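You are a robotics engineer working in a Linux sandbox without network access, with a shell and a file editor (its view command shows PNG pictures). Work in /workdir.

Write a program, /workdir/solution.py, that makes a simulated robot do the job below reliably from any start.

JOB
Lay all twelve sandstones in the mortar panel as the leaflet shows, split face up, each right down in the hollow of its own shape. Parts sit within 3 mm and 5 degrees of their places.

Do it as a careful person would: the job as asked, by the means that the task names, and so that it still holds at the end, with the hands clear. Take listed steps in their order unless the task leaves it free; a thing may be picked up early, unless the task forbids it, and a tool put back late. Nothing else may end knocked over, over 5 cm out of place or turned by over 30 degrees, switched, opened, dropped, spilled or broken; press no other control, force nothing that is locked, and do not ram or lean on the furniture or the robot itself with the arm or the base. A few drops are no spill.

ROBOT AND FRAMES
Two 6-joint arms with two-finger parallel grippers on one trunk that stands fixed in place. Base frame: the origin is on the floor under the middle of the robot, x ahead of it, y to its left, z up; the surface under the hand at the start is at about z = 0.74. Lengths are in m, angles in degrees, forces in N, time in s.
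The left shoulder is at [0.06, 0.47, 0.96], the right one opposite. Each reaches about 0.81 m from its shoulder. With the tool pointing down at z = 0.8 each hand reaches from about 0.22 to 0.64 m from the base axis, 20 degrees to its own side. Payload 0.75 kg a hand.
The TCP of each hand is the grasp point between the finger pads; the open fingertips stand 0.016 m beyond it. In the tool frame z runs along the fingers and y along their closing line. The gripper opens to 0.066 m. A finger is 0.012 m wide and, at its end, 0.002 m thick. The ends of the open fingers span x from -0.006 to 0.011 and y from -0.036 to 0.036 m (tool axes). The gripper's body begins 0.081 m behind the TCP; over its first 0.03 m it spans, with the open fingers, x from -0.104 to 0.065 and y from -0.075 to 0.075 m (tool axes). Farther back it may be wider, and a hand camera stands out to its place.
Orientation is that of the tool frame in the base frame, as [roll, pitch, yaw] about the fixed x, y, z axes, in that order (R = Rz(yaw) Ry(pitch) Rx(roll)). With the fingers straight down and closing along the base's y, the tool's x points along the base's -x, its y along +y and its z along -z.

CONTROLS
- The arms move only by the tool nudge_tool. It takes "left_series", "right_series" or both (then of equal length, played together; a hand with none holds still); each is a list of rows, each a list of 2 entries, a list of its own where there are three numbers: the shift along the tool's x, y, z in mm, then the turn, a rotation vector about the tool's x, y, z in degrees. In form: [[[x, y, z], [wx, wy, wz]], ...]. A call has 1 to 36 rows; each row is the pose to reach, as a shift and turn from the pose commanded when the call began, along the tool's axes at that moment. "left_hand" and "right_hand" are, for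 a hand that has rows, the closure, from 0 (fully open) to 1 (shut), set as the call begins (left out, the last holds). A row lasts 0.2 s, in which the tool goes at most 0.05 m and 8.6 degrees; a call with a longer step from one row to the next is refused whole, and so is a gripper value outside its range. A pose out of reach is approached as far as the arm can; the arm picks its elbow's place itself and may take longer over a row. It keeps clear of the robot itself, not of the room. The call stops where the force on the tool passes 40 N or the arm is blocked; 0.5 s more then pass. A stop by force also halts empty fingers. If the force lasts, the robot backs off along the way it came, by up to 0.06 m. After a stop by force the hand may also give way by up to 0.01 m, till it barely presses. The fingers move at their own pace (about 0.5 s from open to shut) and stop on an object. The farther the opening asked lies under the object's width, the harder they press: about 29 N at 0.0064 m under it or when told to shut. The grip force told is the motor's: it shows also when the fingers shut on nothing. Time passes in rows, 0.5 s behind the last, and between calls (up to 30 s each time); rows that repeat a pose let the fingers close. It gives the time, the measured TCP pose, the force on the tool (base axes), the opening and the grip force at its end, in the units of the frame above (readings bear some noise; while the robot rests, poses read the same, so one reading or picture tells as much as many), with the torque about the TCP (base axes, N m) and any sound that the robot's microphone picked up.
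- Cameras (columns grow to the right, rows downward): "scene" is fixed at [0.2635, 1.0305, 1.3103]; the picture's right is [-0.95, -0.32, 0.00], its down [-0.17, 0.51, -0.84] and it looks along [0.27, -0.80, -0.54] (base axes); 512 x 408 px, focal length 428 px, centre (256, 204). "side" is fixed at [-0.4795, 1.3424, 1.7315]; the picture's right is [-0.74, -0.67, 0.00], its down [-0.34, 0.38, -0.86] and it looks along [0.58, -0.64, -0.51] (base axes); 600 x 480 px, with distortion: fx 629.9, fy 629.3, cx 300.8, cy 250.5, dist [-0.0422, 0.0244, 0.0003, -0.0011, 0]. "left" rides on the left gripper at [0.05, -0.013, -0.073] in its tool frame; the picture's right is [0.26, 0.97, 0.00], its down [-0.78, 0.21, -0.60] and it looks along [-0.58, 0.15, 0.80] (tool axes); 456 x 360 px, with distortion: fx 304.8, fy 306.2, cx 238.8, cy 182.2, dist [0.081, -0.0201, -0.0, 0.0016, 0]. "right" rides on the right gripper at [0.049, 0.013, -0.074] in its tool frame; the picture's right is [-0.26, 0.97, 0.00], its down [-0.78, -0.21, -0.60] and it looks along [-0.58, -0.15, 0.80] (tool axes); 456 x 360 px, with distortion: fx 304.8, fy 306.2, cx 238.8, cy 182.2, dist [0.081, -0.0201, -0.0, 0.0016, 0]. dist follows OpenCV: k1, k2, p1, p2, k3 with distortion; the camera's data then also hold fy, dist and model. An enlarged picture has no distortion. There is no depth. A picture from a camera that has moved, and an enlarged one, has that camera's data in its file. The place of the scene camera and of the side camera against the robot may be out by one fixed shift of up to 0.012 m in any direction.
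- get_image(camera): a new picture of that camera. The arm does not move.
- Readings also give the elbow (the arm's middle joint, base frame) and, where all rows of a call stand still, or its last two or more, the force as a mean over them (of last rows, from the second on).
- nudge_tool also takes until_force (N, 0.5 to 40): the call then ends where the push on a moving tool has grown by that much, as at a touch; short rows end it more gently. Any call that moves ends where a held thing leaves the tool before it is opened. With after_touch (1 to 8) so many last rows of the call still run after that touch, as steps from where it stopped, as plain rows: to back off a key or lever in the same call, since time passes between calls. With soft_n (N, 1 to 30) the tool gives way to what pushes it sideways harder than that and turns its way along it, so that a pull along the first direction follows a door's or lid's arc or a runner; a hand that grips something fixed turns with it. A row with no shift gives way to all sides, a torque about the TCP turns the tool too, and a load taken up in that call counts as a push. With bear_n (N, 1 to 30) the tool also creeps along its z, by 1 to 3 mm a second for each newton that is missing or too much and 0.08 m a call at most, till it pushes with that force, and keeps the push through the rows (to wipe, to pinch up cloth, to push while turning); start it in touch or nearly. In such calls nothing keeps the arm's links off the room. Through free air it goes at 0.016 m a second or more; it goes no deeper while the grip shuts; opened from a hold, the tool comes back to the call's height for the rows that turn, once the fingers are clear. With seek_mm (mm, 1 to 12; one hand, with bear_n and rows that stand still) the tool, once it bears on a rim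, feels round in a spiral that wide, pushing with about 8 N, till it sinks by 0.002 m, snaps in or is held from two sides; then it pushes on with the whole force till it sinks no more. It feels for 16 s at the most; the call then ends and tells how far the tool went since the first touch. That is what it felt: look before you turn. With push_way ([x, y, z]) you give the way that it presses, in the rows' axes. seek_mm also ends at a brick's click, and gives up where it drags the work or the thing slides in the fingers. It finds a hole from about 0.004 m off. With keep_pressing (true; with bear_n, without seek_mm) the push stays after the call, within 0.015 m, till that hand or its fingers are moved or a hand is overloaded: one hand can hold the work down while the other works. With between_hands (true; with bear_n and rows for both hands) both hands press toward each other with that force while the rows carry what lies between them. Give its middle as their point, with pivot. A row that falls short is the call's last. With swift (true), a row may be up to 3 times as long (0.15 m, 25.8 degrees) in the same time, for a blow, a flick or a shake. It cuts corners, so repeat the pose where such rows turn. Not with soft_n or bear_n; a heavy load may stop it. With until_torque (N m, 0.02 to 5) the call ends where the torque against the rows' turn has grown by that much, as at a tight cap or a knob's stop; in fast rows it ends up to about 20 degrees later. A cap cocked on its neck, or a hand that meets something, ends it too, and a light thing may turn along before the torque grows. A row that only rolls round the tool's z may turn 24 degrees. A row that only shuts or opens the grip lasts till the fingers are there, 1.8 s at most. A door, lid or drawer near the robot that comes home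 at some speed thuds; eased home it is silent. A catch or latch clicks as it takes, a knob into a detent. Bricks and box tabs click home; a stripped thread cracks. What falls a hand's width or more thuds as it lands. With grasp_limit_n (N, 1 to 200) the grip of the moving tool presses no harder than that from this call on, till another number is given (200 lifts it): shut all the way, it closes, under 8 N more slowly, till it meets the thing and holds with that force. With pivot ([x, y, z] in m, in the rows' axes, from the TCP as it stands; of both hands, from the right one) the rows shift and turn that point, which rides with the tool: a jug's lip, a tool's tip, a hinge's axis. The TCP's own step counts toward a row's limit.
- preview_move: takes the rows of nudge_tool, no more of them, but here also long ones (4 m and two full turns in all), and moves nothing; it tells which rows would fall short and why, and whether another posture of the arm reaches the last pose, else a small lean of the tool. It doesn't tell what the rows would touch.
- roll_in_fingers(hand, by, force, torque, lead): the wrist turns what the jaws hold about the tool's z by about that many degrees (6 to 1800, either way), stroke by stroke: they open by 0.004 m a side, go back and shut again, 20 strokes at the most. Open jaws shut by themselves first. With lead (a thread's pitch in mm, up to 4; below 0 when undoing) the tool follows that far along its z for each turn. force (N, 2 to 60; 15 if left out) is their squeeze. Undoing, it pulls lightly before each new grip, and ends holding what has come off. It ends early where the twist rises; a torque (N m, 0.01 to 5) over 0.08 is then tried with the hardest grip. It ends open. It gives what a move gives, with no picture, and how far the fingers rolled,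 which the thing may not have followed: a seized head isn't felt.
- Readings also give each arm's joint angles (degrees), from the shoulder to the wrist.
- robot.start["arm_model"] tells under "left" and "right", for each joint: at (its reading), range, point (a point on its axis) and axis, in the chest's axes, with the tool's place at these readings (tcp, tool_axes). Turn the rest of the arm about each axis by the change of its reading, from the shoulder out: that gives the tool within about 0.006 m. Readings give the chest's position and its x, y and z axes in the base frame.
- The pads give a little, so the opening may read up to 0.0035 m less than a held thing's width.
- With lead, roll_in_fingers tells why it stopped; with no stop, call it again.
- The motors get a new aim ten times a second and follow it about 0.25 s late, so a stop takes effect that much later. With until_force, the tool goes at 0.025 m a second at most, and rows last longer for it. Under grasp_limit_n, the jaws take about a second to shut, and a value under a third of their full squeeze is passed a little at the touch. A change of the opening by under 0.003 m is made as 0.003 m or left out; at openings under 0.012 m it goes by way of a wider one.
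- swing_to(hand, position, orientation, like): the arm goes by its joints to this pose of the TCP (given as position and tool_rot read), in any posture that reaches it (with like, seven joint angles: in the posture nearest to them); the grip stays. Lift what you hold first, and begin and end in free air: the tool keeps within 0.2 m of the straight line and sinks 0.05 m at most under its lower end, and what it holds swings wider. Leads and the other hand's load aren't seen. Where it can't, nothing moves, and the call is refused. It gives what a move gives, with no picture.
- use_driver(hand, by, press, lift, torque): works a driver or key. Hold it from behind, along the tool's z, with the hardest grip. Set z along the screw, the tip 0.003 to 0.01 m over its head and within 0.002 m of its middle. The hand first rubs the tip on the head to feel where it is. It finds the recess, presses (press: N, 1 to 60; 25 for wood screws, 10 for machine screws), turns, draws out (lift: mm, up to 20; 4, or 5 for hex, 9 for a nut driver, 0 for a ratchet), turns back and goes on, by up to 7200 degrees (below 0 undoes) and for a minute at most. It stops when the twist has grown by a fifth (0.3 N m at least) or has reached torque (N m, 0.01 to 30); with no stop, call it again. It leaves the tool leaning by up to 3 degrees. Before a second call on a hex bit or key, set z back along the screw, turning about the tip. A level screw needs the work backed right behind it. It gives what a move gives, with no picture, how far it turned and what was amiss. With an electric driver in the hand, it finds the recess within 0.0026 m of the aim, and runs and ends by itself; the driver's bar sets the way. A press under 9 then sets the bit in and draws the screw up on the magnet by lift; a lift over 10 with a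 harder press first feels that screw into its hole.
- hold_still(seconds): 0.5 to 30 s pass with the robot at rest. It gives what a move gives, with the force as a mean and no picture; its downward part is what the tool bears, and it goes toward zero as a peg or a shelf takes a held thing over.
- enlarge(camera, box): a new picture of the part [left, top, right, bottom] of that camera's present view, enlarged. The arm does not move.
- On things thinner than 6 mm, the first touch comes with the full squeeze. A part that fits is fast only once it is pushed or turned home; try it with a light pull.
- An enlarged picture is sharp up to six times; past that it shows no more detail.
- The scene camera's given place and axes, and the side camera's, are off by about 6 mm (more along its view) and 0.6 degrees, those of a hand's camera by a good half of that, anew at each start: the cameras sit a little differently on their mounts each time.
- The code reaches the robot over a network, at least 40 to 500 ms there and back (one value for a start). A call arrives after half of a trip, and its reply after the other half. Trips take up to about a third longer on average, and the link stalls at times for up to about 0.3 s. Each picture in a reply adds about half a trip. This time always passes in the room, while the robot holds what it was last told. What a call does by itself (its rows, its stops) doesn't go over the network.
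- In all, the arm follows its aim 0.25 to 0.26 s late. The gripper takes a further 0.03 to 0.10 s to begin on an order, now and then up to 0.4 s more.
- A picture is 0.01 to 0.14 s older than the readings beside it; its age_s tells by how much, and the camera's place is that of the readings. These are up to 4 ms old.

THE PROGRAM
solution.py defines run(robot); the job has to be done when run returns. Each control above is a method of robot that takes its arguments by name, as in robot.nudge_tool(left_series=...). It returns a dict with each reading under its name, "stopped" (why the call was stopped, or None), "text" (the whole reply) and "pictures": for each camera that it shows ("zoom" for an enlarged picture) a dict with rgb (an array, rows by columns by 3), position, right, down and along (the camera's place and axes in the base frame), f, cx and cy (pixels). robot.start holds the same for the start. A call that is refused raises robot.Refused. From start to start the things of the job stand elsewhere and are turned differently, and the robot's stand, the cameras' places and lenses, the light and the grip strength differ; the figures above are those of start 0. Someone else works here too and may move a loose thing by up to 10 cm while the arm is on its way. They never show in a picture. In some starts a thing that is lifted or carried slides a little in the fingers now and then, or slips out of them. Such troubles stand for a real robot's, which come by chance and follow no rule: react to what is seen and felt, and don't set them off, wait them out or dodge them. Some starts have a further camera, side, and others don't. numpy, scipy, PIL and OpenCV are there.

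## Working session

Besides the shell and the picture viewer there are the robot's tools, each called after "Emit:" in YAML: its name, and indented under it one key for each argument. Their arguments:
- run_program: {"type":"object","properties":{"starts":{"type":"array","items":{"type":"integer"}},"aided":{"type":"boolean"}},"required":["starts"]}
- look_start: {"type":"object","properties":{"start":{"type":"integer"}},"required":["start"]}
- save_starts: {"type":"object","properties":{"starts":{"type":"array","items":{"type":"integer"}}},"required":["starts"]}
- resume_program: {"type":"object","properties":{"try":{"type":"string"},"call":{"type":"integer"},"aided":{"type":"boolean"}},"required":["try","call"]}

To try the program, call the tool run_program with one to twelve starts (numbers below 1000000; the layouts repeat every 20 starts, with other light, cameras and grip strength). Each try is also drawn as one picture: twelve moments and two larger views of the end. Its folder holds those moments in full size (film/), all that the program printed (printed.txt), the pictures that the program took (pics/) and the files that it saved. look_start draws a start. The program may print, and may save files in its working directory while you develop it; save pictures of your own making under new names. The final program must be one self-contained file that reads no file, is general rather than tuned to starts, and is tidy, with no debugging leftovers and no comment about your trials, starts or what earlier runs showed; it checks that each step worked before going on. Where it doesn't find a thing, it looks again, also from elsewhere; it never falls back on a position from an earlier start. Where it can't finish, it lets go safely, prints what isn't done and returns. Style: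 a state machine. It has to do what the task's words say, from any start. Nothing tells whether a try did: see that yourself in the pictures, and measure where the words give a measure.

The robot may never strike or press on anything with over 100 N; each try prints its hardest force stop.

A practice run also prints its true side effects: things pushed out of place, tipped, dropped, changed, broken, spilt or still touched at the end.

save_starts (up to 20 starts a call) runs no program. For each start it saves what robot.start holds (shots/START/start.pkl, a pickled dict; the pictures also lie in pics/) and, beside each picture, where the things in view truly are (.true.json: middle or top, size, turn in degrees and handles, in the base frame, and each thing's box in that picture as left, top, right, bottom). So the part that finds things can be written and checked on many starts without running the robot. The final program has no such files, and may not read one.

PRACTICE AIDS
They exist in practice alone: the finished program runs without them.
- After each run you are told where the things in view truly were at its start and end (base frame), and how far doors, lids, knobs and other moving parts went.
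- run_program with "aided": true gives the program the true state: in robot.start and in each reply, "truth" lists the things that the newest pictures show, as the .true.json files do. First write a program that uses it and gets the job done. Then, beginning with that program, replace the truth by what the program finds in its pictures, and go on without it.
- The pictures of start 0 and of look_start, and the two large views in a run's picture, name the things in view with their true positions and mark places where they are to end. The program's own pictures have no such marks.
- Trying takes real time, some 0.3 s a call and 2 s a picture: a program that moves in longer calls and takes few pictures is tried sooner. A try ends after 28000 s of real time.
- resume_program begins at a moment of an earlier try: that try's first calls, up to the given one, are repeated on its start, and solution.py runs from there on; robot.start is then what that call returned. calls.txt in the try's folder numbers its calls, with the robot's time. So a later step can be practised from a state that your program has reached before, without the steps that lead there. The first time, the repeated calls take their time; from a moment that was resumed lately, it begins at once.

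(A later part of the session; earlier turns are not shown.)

```bash
cd /workdir; ls; wc -l src/*; ls runs | tail -15; cat runs/025_start54/notes.txt | head -150
```

```text
__pycache__
dev
notes.txt
pics
runs
shots
solution.py
src
start0
view
   263 src/a_geometry.py
   130 src/b_kinematics.py
   404 src/c_vision.py
   252 src/d_arm.py
   158 src/e_table.py
   263 src/f_plan.py
   590 src/g_job.py
  2060 total
022_start68
023_start68
024_start68
025_start36
025_start37
025_start40
025_start41
025_start42
025_start43
025_start45
025_start53
025_start54
025_start55
025_start67
025_start88
-- start  left t=0
-- find_panel  left t=2
     v0 call 4
   panel search (0.9030338018545434, 583, array([0.5, 0.1, 0.8]))
-- calibrate  left t=8
     v1 call 7
     v2 call 9
     v3 call 11
     v4 call 13
     v5 call 15
     v6 call 17
     v7 call 19
     v8 call 21
     v9 call 23
     v10 call 26
     v11 call 29
     v12 call 31
     v13 call 33
     v14 call 35
     v15 call 37
     v16 call 39
     v17 call 41
     v18 call 43
   misfit [0.6 0.4 0.5 0.5 0.4 0.4 0.4 0.4 0.3 1.  0.7 1.2 1.2 0.9 1.5 1.7 1.4 1. ]
    left 9 [ 3.8  0.9 14.6] [ 1.   0.1 -0.3 -1.9  0.   0. ] [-0.2 -0.4  0.   1.7  3.4 -1.3]
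    right 9 [ 1.9  0.4 12.8] [ 0.3  0.4 -0.6 -0.  -1.3  1.8] [-0.2 -0.3  0.  -3.5 -0.4 -2.8]
   panel at [503.  131.9 766. ] -89.83965920677102
-- survey  left t=95
     v19 call 45
     v20 call 47
     v21 call 49
     v22 call 51
     v23 call 53
     v24 call 55
     v25 call 57
     v26 call 60
     v27 call 63
     v28 call 65
     v29 call 67
     v30 call 69
   found 2 0.97 [517.3 429.  751.1] yaw -11 tilt 1
   found 4 0.88 [ 540.5 -301.3  749.7] yaw 19 tilt 0
   found 5 0.88 [ 577.7 -146.3  752.7] yaw 42 tilt 0
   found 8 0.86 [ 390.5 -267.6  752.4] yaw 145 tilt 1
   found 7 0.84 [663.7 415.6 748.5] yaw -16 tilt 0
   found 6 0.82 [396.7 567.3 754.1] yaw -118 tilt 2
   found 9 0.82 [531.8 530.4 752.2] yaw 87 tilt 0
   found 10 0.80 [ 630.4 -285.3  750.9] yaw 114 tilt 0
   found 3 0.80 [ 405.1 -165.   754.4] yaw -115 tilt 0
   found 1 0.74 [389.7 415.8 751.8] yaw -87 tilt 0
   found 11 0.61 [682.7 557.1 744.6] yaw 65 tilt 0
   found 0 0.59 [ 682.6 -149.5  746.4] yaw -88 tilt 18
-- choose  right t=164
-- pull_panel 0 right t=164
   pull [-18.4  15.4   0. ] [427.3 184.4 756. ]
     v31 call 73
   panel 0.88 0.88 150 [ 0.1 -0.1 -0.   0.6  0.7  0.5]
   pulled 12 2.6 [-2.2  1.3  1. ] [11.1, -9.8, -1.8]
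   pulled 18 7.4 [-4.4  6.3  3.4] [13.0, -9.5, -0.1]
   pulled 24 7.7 [-4.7  6.5  3.6] [13.3, -9.2, 5.3]
   pulled 30 7.9 [-4.8  6.5  3.8] [13.3, -10.6, 7.2]
   pulled 36 13.2 [-9.5  9.3  4. ] [16.5, -12.5, 7.5]
   pulled 39 15.5 [-11.3  10.7   4. ] [17.5, -12.9, 7.0]
   pulled 42 18.4 [-13.6  12.3   4.1] [16.3, -12.0, 6.4]
   pulled 45 20.6 [-15.6  13.5   4. ] [17.7, -12.4, 8.9]
   pulled 48 23.6 [-18.1  15.2   4.1] [17.1, -13.0, 9.1]
   pulled 51 26.6 [-20.5  17.    4. ] [16.4, -13.5, 5.3]
   pulled 54 29.8 [-22.9  19.    3.9] [16.4, -14.5, 7.7]
-- locate_panel 0 left t=241
     v32 call 94
     v33 call 96
   panel search (0.9319689258492595, np.float64(0.9010213112412071), 506, array([ 0. , -0.3, -0.5,  3.8, -0. ,  0.4]))
-- choose 0 left t=252
-- inspect 0 left t=252
     v34 call 100
     v35 call 103
   found 0 0.74 [ 671.8 -150.8  745.9] yaw -88 tilt 25
-- plan 0 right t=285
-- choose 0 right t=285
-- inspect 5 right t=285
     v36 call 105
     v37 call 107
   found 5 0.90 [ 578.3 -146.3  751.1] yaw 42 tilt 0
-- plan 5 right t=311
-- pick 5 right t=311
   grip right p8 a0 h11 cost 0.1 fetch 0.066 [ 31.1  61.9  42.4   1.6  69.3 -12.9]
     v38 call 110
   pre 0.98 0.95 42 col 1.4 [-0.1  0.  -0.2  0.6  1.6  0.1]
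   down [ 0.   0.  -0.2 -0.2  1.1  0. ] [-1.4, -0.5, 2.8]
   shut -0.4 [ 0.   0.1  0.  -0.4  1.1 -0.5]
     v39 call 118
   hold 0.89 0.88 32 col 5.6 [-0.2  0.  -0.1  0.1 -0.2  0.1] open -0.4
-- carry 5 right t=333
   lay cost inf [ 0.1 -8.   0.  -0.2 -0.7 11.4]
-- set_down 5 right t=333
   set down at (array([ 0.3, -0.3,  0.7]), np.float64(150.0), np.float64(0.0))
     v40 call 122
   hold 0.82 0.75 32 col 3.1 [-0.2 -0.2 -0.   0.2 -0.2 -0.2] open -0.4
   put [ 0.1 -0.   0.4 -0.1  0.3 -0.8]
-- choose 5 right t=356
-- inspect 0 right t=356
     v41 call 129
     v42 call 131
   found 0 0.78 [ 672.7 -149.9  747.1] yaw -88 tilt 25
-- plan 0 right t=373
-- choose 0 right t=373
-- inspect 10 right t=373
     v43 call 133
     v44 call 135
   found 10 0.92 [ 629.9 -284.4  750.8] yaw 114 tilt 0
-- plan 10 right t=394
-- pick 10 right t=394
   grip right p16 a0 h16 cost 0.4 fetch 0.066 [ 23.1  67.6  31.2 -16.1  82.8  89.8]
     v45 call 139
   pre 0.94 0.93 39 col 1.8 [-0.1 -0.1 -0.4 -0.4 -1.4 -0.1]
   down [ 0.3  0.1  0.4  0.4  0.1 -2. ] [-4.1, -2.8, 1.1]
   shut -0.4 [ 0.2  0.1  0.2  0.5  0.2 -2.2]
     v46 call 143
   hold 0.89 0.86 46 col 4.2 [-1.  -0.2 -0.3  0.1 -0.2 -0.3] open -0.4
-- carry 10 right t=417
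   lay cost inf [ -25.2    0.7 -178.     0.3   -1.4   14.5]
-- set_down 10 right t=417
   set down at (array([ 0.6, -0.4,  0.7]), np.float64(180.0), np.float64(0.0))
     v47 call 147
   hold 0.82 0.81 47 col 3.8 [-0.4  0.  -0.2 -0.2 -0.  -0.4] open -0.4
   put [ 0.1 -0.1 -0.4  0.7  1.7 -1.1]
-- choose 10 right t=437
-- inspect 0 right t=437
     v48 call 154
     v49 call 156
   found 0 0.84 [ 672.6 -151.3  747.6] yaw -88 tilt 25
-- plan 0 right t=455
-- push 0 right t=455
   push [692.2 -84.5 755.5] [ 719.  -136.7  755.5] [ 32.1  68.9  44.7 -13.9  17.4  14.7] to [ 664.2 -187.7  752. ] -124.20693824250644
   pushing [ 2.8  2.8 12.1] [-6.9, -5.8, 6.5]
-- inspect 0 right t=475
     v50 call 167
     v51 call 169
   found 0 0.84 [ 673.3 -151.3  747.2] yaw -88 tilt 25
-- plan 0 right t=494
-- push 0 right t=494
   push [ 728.9 -178.6  756.2] [ 687.2 -192.1  756.2] [ 22.2  68.6  41.3   7.7  27.8 -12.3] to [ 661.6 -148.7  752. ] -121.09935319434499
   pushing [ 0.7 -0.8  1.6] [-9.6, -1.6, 3.5]
   pushed [10.8 -4.2 18.8] [9.9, 2.6, 2.6]
-- inspect 0 right t=517
     v52 call 182
     v53 call 185
   found 0 0.82 [ 681.6 -155.4  747.2] yaw -122 tilt 11
-- plan 0 right t=539
-- pick 0 right t=539
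```

```bash
cd /workdir; cat src/g_job*
```

```text
# ---------------------------------------------------------------------------------------------
# The job
# ---------------------------------------------------------------------------------------------

PATIENCE = 120        # states that may be spent on one stone
HOVER = 0.032         # height of a stone over its seat while it is aligned
FEEL = np.array([[0, 0], [0, 0], [2, 0], [-2, 0], [0, 2], [0, -2], [4, 0], [-4, 0]]) / 1000   # tried at a rim


def survey_points(sweep):
    """Points to look at for each arm, in a zigzag over the work area; each sweep is a little offset."""
    x, y = [(0.0, 0.0), (0.03, 0.1), (-0.04, 0.05), (0.04, -0.05)][sweep % 4]
    points = [np.array([ahead + x, aside + y, RIB_Z]) for k, aside in enumerate(np.arange(-0.3, 0.71, 0.2))
              for ahead in (0.38, 0.6)[::1 if k % 2 else -1]]
    return {"left": [p for p in points if p[1] > 0.02], "right": [p for p in points if p[1] <= 0.02]}


class Job:
    """The state machine.  Each state is a method that does one step and returns the next state."""

    def __init__(self, robot):
        self.robot, self.table = robot, Table()
        self.arms = [Arm(robot, side) for side in ("left", "right")]
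        self.arm = self.arms[0]       # the arm that is out; the other waits at its home
        self.stone = None             # the stone whose turn it is
        self.hold = None              # its pose in the hand, while it is held
        self.lost_at = None           # where it was when it went missing
        self.goal = None              # pose of the hand at which it sits in its hollow
        self.panel_home, self.panel_in_doubt = None, False
        self.clues = []               # fits of things that may be stones and weren't seen from near
        self.examined = []            # places seen from near, each with the hand's pose then
        self.taking = None            # the arm, grip and opening that have been planned
        self.shove = None             # the push that has been planned
        self.in_the_way = []          # a stone to be put aside before the work goes on
        self.failed_grips, self.pushes, self.abandoned, self.confirmed = [], [], [], []
        self.count = collections.Counter()

    def run(self):
        state = self.start
        while state is not None:
            note('--', state.__name__, STONES.index(self.stone) if self.stone else '', self.arm.side, 't=%.0f' % self.arm.reply['t']) #dbg
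            snapshot(self, state) #dbg
            if self.tally("states") > PATIENCE and state not in (self.set_down, self.recover):
                state = self.abandon
            try:
                state = state()
            except (Interrupted, self.robot.Refused) as trouble:
                note('!! trouble', repr(trouble)) #dbg
                state = self.recover if self.tally("troubles") < 12 else None
        self.report()

    def tally(self, what):
        """Count one more of something for the present stone."""
        self.count[what, self.stone] += 1
        return self.count[what, self.stone]

    def report(self):
        missing = [stone.name for stone in STONES if stone not in self.table.laid]
        print("Not laid: " + ", ".join(missing) if missing else "All twelve stones are laid.")

    # -- moving and looking ---------------------------------------------------------------------

    def extent(self):
        """Points of the hand and of what it holds, in the hand's frame."""
        held = [] if self.hold is None else [apply(self.hold, self.stone.corners)]
        return np.concatenate([HAND_BODY, *both_fingers(FINGER, self.arm.opening), *held])

    def travel(self, T):
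        """Rise to a safe height, cross over and come down to a pose of the hand."""
        arm, extent = self.arm, self.extent()
        floor, pace = (TRAVEL_Z, FAST) if self.hold is None else (CARRY_Z, CARRY)
        rise, fall = (max(floor - apply(U, extent)[:, 2].min(), 0.0) for U in (arm.hand, T))
        if rise > 0.005:
            arm.go(raised(arm.hand, rise), CARRY)

        def trespass(bow):
            way = arm.way_to(raised(T, fall), np.linspace(0.0, 1.0, 21), bow)[2:-2]
            swept = np.concatenate([apply(arm.hand_at(q), extent) for q in way])
            return max(-self.table.room_to_surroundings(swept), floor - 0.014 - swept[:, 2].min(), 0.0)

        if trespass(0.0): note('   bow', [trespass(b) * 1000 for b in (0.0, 0.04, 0.08, 0.14)]) #dbg
        arm.go(raised(T, fall), pace, min((0.0, 0.04, 0.08, 0.14), key=trespass))
        if fall > 0.002:
            arm.go(T, CARRY)

    def use(self, arm):
        """Make this the arm that is out."""
        if arm is not self.arm:
            self.travel(self.arm.home)
            self.arm = arm
        return arm

    def nearest_arm(self, point):
        return min(self.arms, key=lambda arm: norm(SHOULDER[arm.side] - point))

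    def views_of(self, points, distance, stale=()):
        """A view of each point by the arm that is out, each from another side than the last."""
        views, T = [], None
        for point in points:
            T = viewpoint(self.arm, self.table, point, distance, T, stale)
            if T is not None:
                self.travel(T)
                views.append(self.arm.look())
        return views

    def panel_in(self, view):
        """The panel's pose as a near view shows it; None if the panel isn't where it was."""
        hidden_by = self.table.stones() + ([] if self.hold is None else [(self.stone, view.hand @ self.hold)])
        hold = weights((0.3, 0.3, 0.7), (0.003, 0.003, 0.001))
        fit = Fit(PANEL, [view], self.table.panel, hold, (0.006, 0.004, 0.002), hidden_by)
        note('   panel %.2f %.2f %d' % (fit.support, fit.weakest, fit.seen), mm(inv(self.table.panel) @ fit.pose)); shot('panel', fit) #dbg
        if fit.seen < 20:
            return fit.pose if fit.weakest > 0.6 else self.table.panel
        return fit.pose if fit.weakest > 0.35 else None

    def register(self, views):
        """Update the panel's pose from near views and make them agree with it; whether it was there."""
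        poses = [self.panel_in(view) for view in views]
        if not poses or any(T is None for T in poses):
            return False
        mean = np.mean([pose_twist(inv(self.table.panel) @ T) for T in poses], axis=0)
        self.table.panel = levelled(self.table.panel @ twist_pose(mean), RIB_Z)
        for view, T in zip(views, poses):
            view.camera = self.table.panel @ inv(T) @ view.camera
        return True

    def take_stock(self, views, stones, centre, radius, heights, thorough=False):
        """Note where the views show any of these stones within a circle."""
        table = self.table

        def wanted_at(point):
            return norm(point[:2] - centre[:2]) < radius and table.could_lie_at(point)

        known = [(stone, T) for stone, T in table.loose.items() if stone in stones]
        fixed = [(body, T) for body, T in table.bodies() if body not in table.loose]
        found, places = recognise(views, stones, known, wanted_at, heights, fixed, thorough)
        self.clues = [clue for clue in self.clues if not wanted_at(clue.pose[:3, 3])]
        if thorough:
            table.loose = {stone: T for stone, T in table.loose.items() if not wanted_at(T[:3, 3])}
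        else:
            self.clues += [fit for fit in places if fit.merit > 0.35]
        for stone, fit in found.items():
            table.note(stone, fit.pose)
            note('   found', STONES.index(stone), '%.2f' % fit.merit, fit.pose[:3, 3] * 1000, 'yaw %.0f tilt %.0f' % (yaw_of(fit.pose), tilt_of(fit.pose))); thorough and shot('found', fit) #dbg

    def examine(self, point):
        """Look at a place from near, and note what stone lies there."""
        stale = [T for place, T in self.examined if norm(place - point) < 0.03]
        views = self.views_of([point + 0.015 * Z] * 2, 0.19, stale)
        self.examined += [(point, view.hand) for view in views]
        if over_panel(self.table.panel, point, 0.02):
            self.register(views)
        stones = [stone for stone in STONES if stone not in self.table.laid]
        self.take_stock(views, stones, point, 0.04, [max(point[2], TABLE_Z) + 0.025], thorough=True)

    def holding(self):
        return self.hold is not None and self.arm.opening > 0.02

    def measure_hold(self, view, guesses=()):
        """Find the held stone's pose in the hand; whether the view showed it."""
        fit = fit_held(self.stone, view, [self.hold, *guesses])
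        change = inv(view.hand @ self.hold) @ fit.pose
        note('   hold %.2f %.2f %d col %.1f' % (fit.support, fit.weakest, fit.seen, face_error(self.stone, [view], fit.pose)), mm(change), 'open %.1f' % (1000 * (self.arm.opening - self.stone.width))); shot('hold', fit) #dbg
        if fit.support < 0.4:
            return False
        self.hold = self.hold @ twist_pose(pose_twist(change) * (1.0 if self.stone.moved_by(change) > 0.003 else 0.5))
        return True

    def let_go(self, opening):
        """Open the fingers so far, note the stone where it then lies and draw the hand out."""
        arm = self.arm
        self.table.note(self.stone, arm.hand @ self.hold)
        self.hold, arm.load = None, 0.0
        arm.grip(opening)
        self.back_out()

    def back_out(self):
        arm = self.arm
        arm.go(shift(*0.025 * way_out(arm.hand)) @ arm.hand, SLOW)
        arm.grip(FULL_OPENING)

    # -- states: getting to know the table --------------------------------------------------------

    def start(self):
        for arm in self.arms:
            arm.swing(arm.home)
        return self.find_panel

    def find_panel(self):
        """Find the panel roughly, with a hand's camera from high above."""
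        laid = [(stone, stone.seat) for stone in self.table.laid]
        for y in (0.18, 0.35, 0.0, 0.52, -0.18):
            point = np.array([0.48, y, RIB_Z])
            self.use(self.nearest_arm(point))
            for view in self.views_of([point], 0.36):
                fit = search_panel(view, laid)
                note('   panel search', fit and (fit.support, fit.seen, fit.pose[:3, 3])) #dbg
                if fit is not None and fit.support > 0.5 and fit.seen > 100:
                    self.table.panel = levelled(fit.pose, RIB_Z)
                    return self.calibrate if self.panel_home is None else self.locate_panel
        return self.find_panel if self.tally("panel searches") < 3 else self.finish

    def calibrate(self):
        """View the panel in many postures to learn each arm's joint offsets and camera mount."""
        table, sightings = self.table, []
        for arm in reversed(self.arms):
            self.use(arm)
            for T in calibration_poses(arm, table.panel, 9):
                self.travel(T)
                view = arm.look()
                fit = search_panel(view, near=table.panel)
                if fit is not None and fit.support > 0.45:
                    sightings.append((view, fit))
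        table.panel, sightings = calibrate(self.arms, sightings, table.panel)
        for arm in self.arms:
            own = [(view, fit) for view, fit in sightings if view.arm is arm]
            if len(own) < 5 or not arm.find_fingers([view for view, _ in own]):
                return self.find_panel if self.tally("calibrations") < 3 else self.finish
            arm.find_grey(own)
            note('   ', arm.side, len(own), arm.tips[:3, 3] * 1000, arm.offsets, mm(arm.mount_error)) #dbg
        self.panel_home = table.panel
        note('   panel at', table.panel[:3, 3] * 1000, yaw_of(table.panel)) #dbg
        return self.survey

    def locate_panel(self):
        """Find the panel exactly after it has been moved."""
        table = self.table
        self.use(self.nearest_arm(table.panel[:3, 3]))
        laid = [(stone, stone.seat) for stone in table.laid]
        for view in self.views_of([table.panel[:3, 3]] * 2, 0.3):
            fit = search_panel(view, laid, near=table.panel)
            note('   panel search', fit and (fit.support, fit.weakest, fit.seen, mm(inv(table.panel) @ fit.pose))) #dbg
            if fit is not None and fit.weakest > 0.45 and fit.seen > 60:
                table.panel, self.panel_in_doubt = levelled(fit.pose, RIB_Z), False
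                return self.choose
        return self.find_panel

    def survey(self):
        """Look over the whole work area for the stones and for bare table."""
        points, views = survey_points(self.count["surveys"]), []
        self.count["surveys"] += 1
        for arm in sorted(self.arms, key=lambda arm: arm is not self.arm):
            self.use(arm)
            views += self.views_of(points[arm.side], 0.33)
        self.table.draw_maps(views)
        stones = [stone for stone in STONES if stone not in self.table.laid]
        self.take_stock(views, stones, WORK_CORNER + WORK_SIZE / 2, 0.75, [BOARD_Z + 0.023])
        self.table.complete_maps()
        shot_map(self.table) #dbg
        return self.choose

    def choose(self):
        """Take the next stone in the leaflet's order."""
        todo = [stone for stone in self.in_the_way + STONES if stone not in self.table.laid + self.abandoned]
        if self.panel_in_doubt:
            return self.locate_panel
        if not todo:
            return self.second_round if self.abandoned and not self.count["rounds"] else self.check_all
        if self.stone is not todo[0]:
            self.stone, self.lost_at, self.failed_grips, self.pushes = todo[0], None, [], []
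        if any(lay_cost(self.arms, self.table, stone) > PULL_COST for stone in todo):
            if self.count["pulls"] < 3:
                return self.pull_panel
        elif self.count["pulls"] and self.count["returns"] < 3 and norm(self.way_home()) > STRAY_LIMIT:
            return self.return_panel
        return self.inspect if self.stone in self.table.loose else self.search

    def way_home(self):
        return self.panel_home[:3, 3] - self.table.panel[:3, 3]

    def pull_panel(self):
        """Draw the panel a little nearer, for hollows at the very end of the arms' reach."""
        table = self.table
        self.count["pulls"] += 1
        hard = [stone for stone in STONES if stone not in table.laid and lay_cost(self.arms, table, stone) > 1.0]
        move = plan_pull(self.arms, table, hard, self.panel_home)
        return self.choose if move is None or norm(move) < 0.006 else self.shift_panel(move)

    def return_panel(self):
        """Take the panel back toward its first place, once those hollows are filled."""
        self.count["returns"] += 1
        return self.shift_panel(0.012 * unit(self.way_home()))

    def shift_panel(self, move):
        """Slide the panel along, with the shut fingers in a corner of a hollow."""
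        table, hook = self.table, plan_hook(self.arms, self.table, unit(move))
        note('   pull', move * 1000, hook and hook[1][:3, 3] * 1000) #dbg
        if hook is None:
            return self.choose
< truncated lines 290-299 >
...while gone < distance and aim - gone < 0.045 and arm.force < 33.0:
            aim += 0.006 if distance - gone > 0.015 else 0.003
            arm.go(shift(*aim * way + slope * (aim - gone) * Z) @ hand, SLOW)
            gone = (arm.hand[:3, 3] - hand[:3, 3]) @ way
            note('   pulled %.0f %.1f' % (aim * 1000, gone * 1000), (arm.hand[:3, 3] - hand[:3, 3]) * 1000, arm.reply[arm.side + '_contact_force']) #dbg
        arm.go(shift(*(gone - 0.005) * way) @ hand, SLOW)
        self.back_out()
        table.panel = shift(*max(gone - 0.004, 0.0) * way) @ table.panel
        return self.locate_panel

    # -- states: finding and taking a stone -------------------------------------------------------

    def inspect(self):
        """Look from near at where the stone was last seen."""
        table, stone = self.table, self.stone
        point, plan = table.loose[stone][:3, 3], plan_pick(self.arms, table, stone, DETOUR_COST)
        self.use(plan[0] if plan else self.nearest_arm(point))
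        self.examine(point)
        if stone not in table.loose:
            self.lost_at = point
            return self.search
        return self.check if table.is_seated(stone, table.loose[stone]) else self.plan

    def search(self):
        """Look for a missing stone: round its last place, at likely things, then everywhere."""
        table, stone = self.table, self.stone
        clues = best_first(clue for clue in self.clues
                           if norm(np.subtract(TINTS[clue.body.colour], TINTS[stone.colour])[:2]) < 0.1)
        clues.sort(key=lambda clue: (clue.body.colour != stone.colour, clue.merit > 0.75))
        if self.lost_at is not None:
            point, self.lost_at = self.lost_at, None
            self.use(self.nearest_arm(point))
            stones = [other for other in STONES if other not in table.laid and
                      (other not in table.loose or norm(table.loose[other][:3, 3] - point) < 0.18)]
            self.take_stock(self.views_of([point] * 3, 0.3), stones, point, 0.18, [BOARD_Z + 0.02, RIB_Z + 0.03])
        elif clues and self.tally("clues") % 6:
            self.clues.remove(clues[0])
            self.use(self.nearest_arm(clues[0].pose[:3, 3]))
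            self.examine(clues[0].pose[:3, 3])
            if stone in table.loose:
                return self.plan
        else:
            return self.survey if self.tally("surveys") < 4 else self.abandon
        return self.inspect if stone in table.loose else self.search

    def plan(self):
        """Choose a grip; if there is no good one, turn the stone or clear its surroundings first."""
        table, stone = self.table, self.stone
        point = table.loose[stone][:3, 3]
        detour_cost = DETOUR_COST * (1 + self.count["set down", stone])
        self.taking = plan_pick(self.arms, table, stone, detour_cost, self.failed_grips)
        cost = np.inf if self.taking is None else self.taking[1].cost
        if cost > PUSH_COST + 2.0 * len(self.pushes) and not over_panel(table.panel, point):
            self.shove = plan_push(self.nearest_arm(point), table, stone, self.pushes)
            if self.shove is not None:
                return self.push
        if cost > CLEAR_COST and not self.in_the_way and self.tally("clearings") < 4:
            self.in_the_way = neighbours(self.nearest_arm(point), table, stone)[:1]
            if self.in_the_way:
                return self.choose
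        if self.taking is None:
            return self.inspect if self.tally("out of reach") < 5 else self.abandon
        return self.pick

    def pick(self):
        """Take the stone, after a last look at it from between the open fingers."""
        table, stone = self.table, self.stone
        arm, grip, opening = self.use(self.taking[0]), *self.taking[1:]
        note('   grip', arm.side, desc(grip), 'cost %.1f' % grip.cost, 'lay' if grip in grips(stone, True) else 'fetch', opening, arm.joints_for(table.loose[stone] @ grip.hand)) #dbg
        place = table.loose[stone]
        back = shift(*(grip.depth + 0.012) * way_out(place @ grip.hand))
        self.travel(back @ place @ grip.hand)
        view = arm.look()
        fit = Fit(stone, [view], place, weights((1.0, 1.0, 3.0), (0.005, 0.005, 0.002)), (0.009, 0.005, 0.003, 0.002),
                  table.bodies(without=stone))
        note('   pre %.2f %.2f %d col %.1f' % (fit.support, fit.weakest, fit.seen, face_error(stone, [view], fit.pose)), mm(inv(place) @ fit.pose)); shot('pre', fit) #dbg
        if fit.weakest < 0.45 or face_error(stone, [view], fit.pose) > 3.5:
            self.failed_grips.append(grip)
            return self.inspect
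        table.note(stone, fit.pose)
        place = table.loose[stone]
        hand = place @ grip.hand
        if arm.strain(hand, back @ hand, slack=True) == np.inf:
            return self.plan
        if opening < FULL_OPENING:
            arm.grip(opening)
        arm.settle(back @ hand, 0.0015)
        arm.go(hand, SLOW, learn=True)
        arm.settle(hand, 0.0018, tries=2)
        note('   down', mm(inv(place) @ arm.hand @ inv(grip.hand)), arm.reply[arm.side + '_contact_force']) #dbg
        if arm.hand[2, 3] - hand[2, 3] < 0.004:
            self.hold = inv(arm.hand) @ place
            arm.grip(0.0)
            note('   shut %.1f' % (1000 * (arm.opening - stone.width)), mm(inv(place) @ arm.hand @ inv(grip.hand))) #dbg
        if self.hold is None or not -0.005 < arm.opening - stone.width < 0.014:
            self.hold = None
            self.failed_grips.append(grip)
            arm.grip(opening)
            self.back_out()
            return self.inspect
        del table.loose[stone]
        arm.load = stone.mass
        self.failed_grips.append(grip)
        arm.go(shift(*0.03 * way_out(hand)) @ hand, SLOW)
        along, _, height = (inv(self.hold) @ inv(grip.hand))[:3, 3]
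        askew, self.hold = self.hold, inv(shift(along, 0.0, height) @ grip.square)
        if not self.holding():
            return self.recover
        return self.carry if self.measure_hold(arm.look(), [askew]) else self.set_down

    def push(self):
        """Turn a stone that lies awkwardly, by pushing on its side with the shut fingers."""
        table, stone = self.table, self.stone
        course, end = self.shove
        arm = self.use(self.nearest_arm(table.loose[stone][:3, 3]))
        self.pushes.append(course[0])
        note('   push', course[0][:3, 3] * 1000, course[-1][:3, 3] * 1000, arm.joints_for(course[0]), 'to', end[:3, 3] * 1000, yaw_of(end)) #dbg
        self.travel(raised(course[0], 0.035))
        arm.grip(0.0)
        arm.settle(raised(course[0], 0.02), 0.002)
        arm.go(course[0], SLOW)
        note('   pushing', (arm.hand - course[0])[:3, 3] * 1000, arm.reply[arm.side + '_contact_force']) #dbg
        if arm.hand[2, 3] < course[0][2, 3] + 0.006:
            arm.follow([arm.joints_for(T) for T in course[1:]])
            note('   pushed', (arm.hand - course[-1])[:3, 3] * 1000, arm.reply[arm.side + '_contact_force']) #dbg
            arm.go(shift(*(course[-2] - course[-1])[:3, 3]) @ arm.hand, SLOW)
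            table.note(stone, end)
        arm.go(raised(arm.hand, 0.03), SLOW)
        arm.grip(FULL_OPENING)
        self.failed_grips = []
        return self.inspect

    # -- states: laying it ------------------------------------------------------------------------

    def carry(self):
        """Bring the stone over its hollow, if it can be laid as it is held."""
        cost, seat = plan_lay(self.arm, self.table, self.stone, self.hold, slack=True)
        note('   lay cost %.1f' % cost, mm(inv(self.hold) @ FINGERS_DOWN)) #dbg
        limit = lay_cost(self.arms, self.table, self.stone) + DETOUR_COST * (1 + self.count["set down", self.stone])
        if self.stone in self.in_the_way or not cost < limit:
            return self.set_down
        self.travel(raised(self.table.panel @ seat @ inv(self.hold), HOVER))
        return self.align

    def align(self):
        """Measure the held stone and the hollow in one picture, and aim accordingly."""
        arm, table, stone = self.arm, self.table, self.stone
        if not self.holding():
            return self.recover
        view = arm.look()
        if not self.measure_hold(view):
            return self.set_down
        panel = self.panel_in(view)
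        if panel is None and self.tally("panel doubts") % 4 == 1:
            self.panel_in_doubt = True
            return self.set_down
        cost, seat = plan_lay(arm, table, stone, self.hold, slack=True)
        if cost == np.inf:
            return self.set_down
        feel = FEEL[self.count["blocked", stone] % len(FEEL)]
        self.goal = levelled(table.panel if panel is None else panel) @ shift(*feel) @ seat @ inv(self.hold)
        if not arm.is_at(raised(self.goal, HOVER), 0.007):
            arm.go(raised(self.goal, HOVER), SLOW)
            return self.align
        return self.insert

    def insert(self):
        """Lower the stone gently into its hollow, and let go if it went right down."""
        arm, stone = self.arm, self.stone
        arm.settle(raised(self.goal, 0.018))
        note('   over', mm(inv(self.goal @ self.hold) @ arm.hand @ self.hold)) #dbg
        arm.go(raised(self.goal, -0.003), CREEP)
        note('   in', mm(inv(self.goal @ self.hold) @ arm.hand @ self.hold), arm.reply[arm.side + '_contact_force']) #dbg
        if not self.holding():
            return self.recover
        if arm.hand[2, 3] - self.goal[2, 3] > 0.0045:
            arm.go(raised(self.goal, HOVER), SLOW)
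            return self.align if self.tally("blocked") % len(FEEL) else self.set_down
        self.let_go(stone.width + RELEASE_GAP)
        return self.check

    def set_down(self):
        """Put the stone on a free place, turned so that it can be taken for laying."""
        arm, table, stone = self.arm, self.table, self.stone
        if not self.holding():
            return self.recover
        self.tally("set down")
        for _ in range(3):
            place = plan_set_down(arm, self.arms, table, stone, self.hold, stone in self.in_the_way)
            note('   set down at', place is not None and (place[:3, 3], yaw_of(place), tilt_of(place))) #dbg
            if place is None:
                place = self.below()
                break
            self.travel(raised(place @ inv(self.hold), 0.025))
            if not self.holding():
                return self.recover
            before = self.hold
            self.measure_hold(arm.look())
            if stone.moved_by(inv(before) @ self.hold) < 0.006:
                break
        arm.go(raised(place @ inv(self.hold), -0.003), SLOW)
        note('   put', mm(inv(place) @ arm.hand @ self.hold)) #dbg
        self.let_go(min(stone.width + 0.02, FULL_OPENING))
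        table.note(stone, table.lying(table.loose[stone]))
        self.failed_grips, self.in_the_way = [], []
        return self.choose if self.count["set down", stone] % 4 else self.survey

    def below(self):
        """The held stone's pose once it has come straight down on whatever is under it."""
        place = self.arm.hand @ self.hold
        while self.table.room(apply(place, self.stone.corners)) > 0.001:
            place = raised(place, -0.002)
        return place

    def check(self):
        """See from two sides that the stone is right down in its hollow."""
        table, stone = self.table, self.stone
        views = self.views_of([apply(table.panel @ stone.seat, 0.02 * Z)] * 2, 0.18)
        if not self.register(views):
            return self.locate_panel
        if not self.seen_seated(stone, views):
            return self.inspect if self.tally("doubts") < 6 else self.abandon
        del table.loose[stone]
        table.laid.append(stone)
        return self.choose

    def seen_seated(self, stone, views):
        seat = self.table.panel @ stone.seat
        fit = Fit(stone, views, seat, weights(4.0, 0.004), (0.006, 0.004, 0.002), self.table.bodies(without=stone))
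        note('   seat', STONES.index(stone), '%.2f %.2f %d col %.1f' % (fit.support, fit.weakest, fit.seen, face_error(stone, views, fit.pose)), mm(inv(seat) @ fit.pose), 'top %.1f' % (1000 * (apply(inv(seat) @ fit.pose, stone.top)[:, 2].max() - stone.height))); shot('seat', fit) #dbg
        return fit.weakest > 0.4 and face_error(stone, views, fit.pose) < 3.5 and self.table.is_seated(stone, fit.pose)

    # -- states: ending, and troubles ---------------------------------------------------------------

    def check_all(self):
        """Look over the finished panel; a stone that seems amiss is checked again from near."""
        table, self.stone = self.table, None
        self.use(self.nearest_arm(table.panel[:3, 3]))
        views = self.views_of(apply(table.panel, [[x, 0.0, 0.01] for x in (-0.09, -0.09, 0.09, 0.09)]), 0.25)
        if not self.register(views):
            return self.locate_panel
        for stone in [stone for stone in table.laid if stone not in self.confirmed]:
            self.confirmed.append(stone)
            if not self.seen_seated(stone, showing(views, apply(table.panel @ stone.seat, stone.height * Z))):
                table.laid.remove(stone)
                table.note(stone, table.panel @ stone.seat)
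        return self.finish if len(table.laid + self.abandoned) == len(STONES) else self.choose

    def recover(self):
        """After a stop or a lost stone: get the hand into free air and take up the work again."""
        arm, table = self.arm, self.table
        if arm.aim is None:
            return self.start
        if self.hold is not None:
            arm.grip(0.0)
            if not self.holding():
                point = (arm.hand @ self.hold)[:3, 3]
                note('!! lost the stone at', point) #dbg
                table.loose.pop(self.stone, None)
                self.hold, self.lost_at, arm.load = None, np.r_[point[:2], BOARD_Z], 0.0
        arm.lift_clear(TRAVEL_Z + 0.03)
        if self.hold is not None:
            table.loose.pop(self.stone, None)
            return self.carry if self.measure_hold(arm.look()) else self.set_down
        arm.grip(FULL_OPENING)
        if self.panel_home is None:
            return self.find_panel
        return self.survey if table.bare is None else self.choose

    def abandon(self):
        """Leave a stone that can't be laid, and go on with the others."""
        if self.stone is None:
            return self.finish()
        if self.holding():
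            self.set_down()
        self.abandoned.append(self.stone)
        self.stone, self.in_the_way = None, []
        return self.choose

    def second_round(self):
        """Try again those stones that were left, now that the others are out of the way."""
        self.abandoned, self.count = [], collections.Counter(rounds=1)
        return self.survey

    def finish(self):
        self.travel(self.arm.home)
        return None


def run(robot):
    robot = start_logging(robot) #dbg
    Job(robot).run()
```

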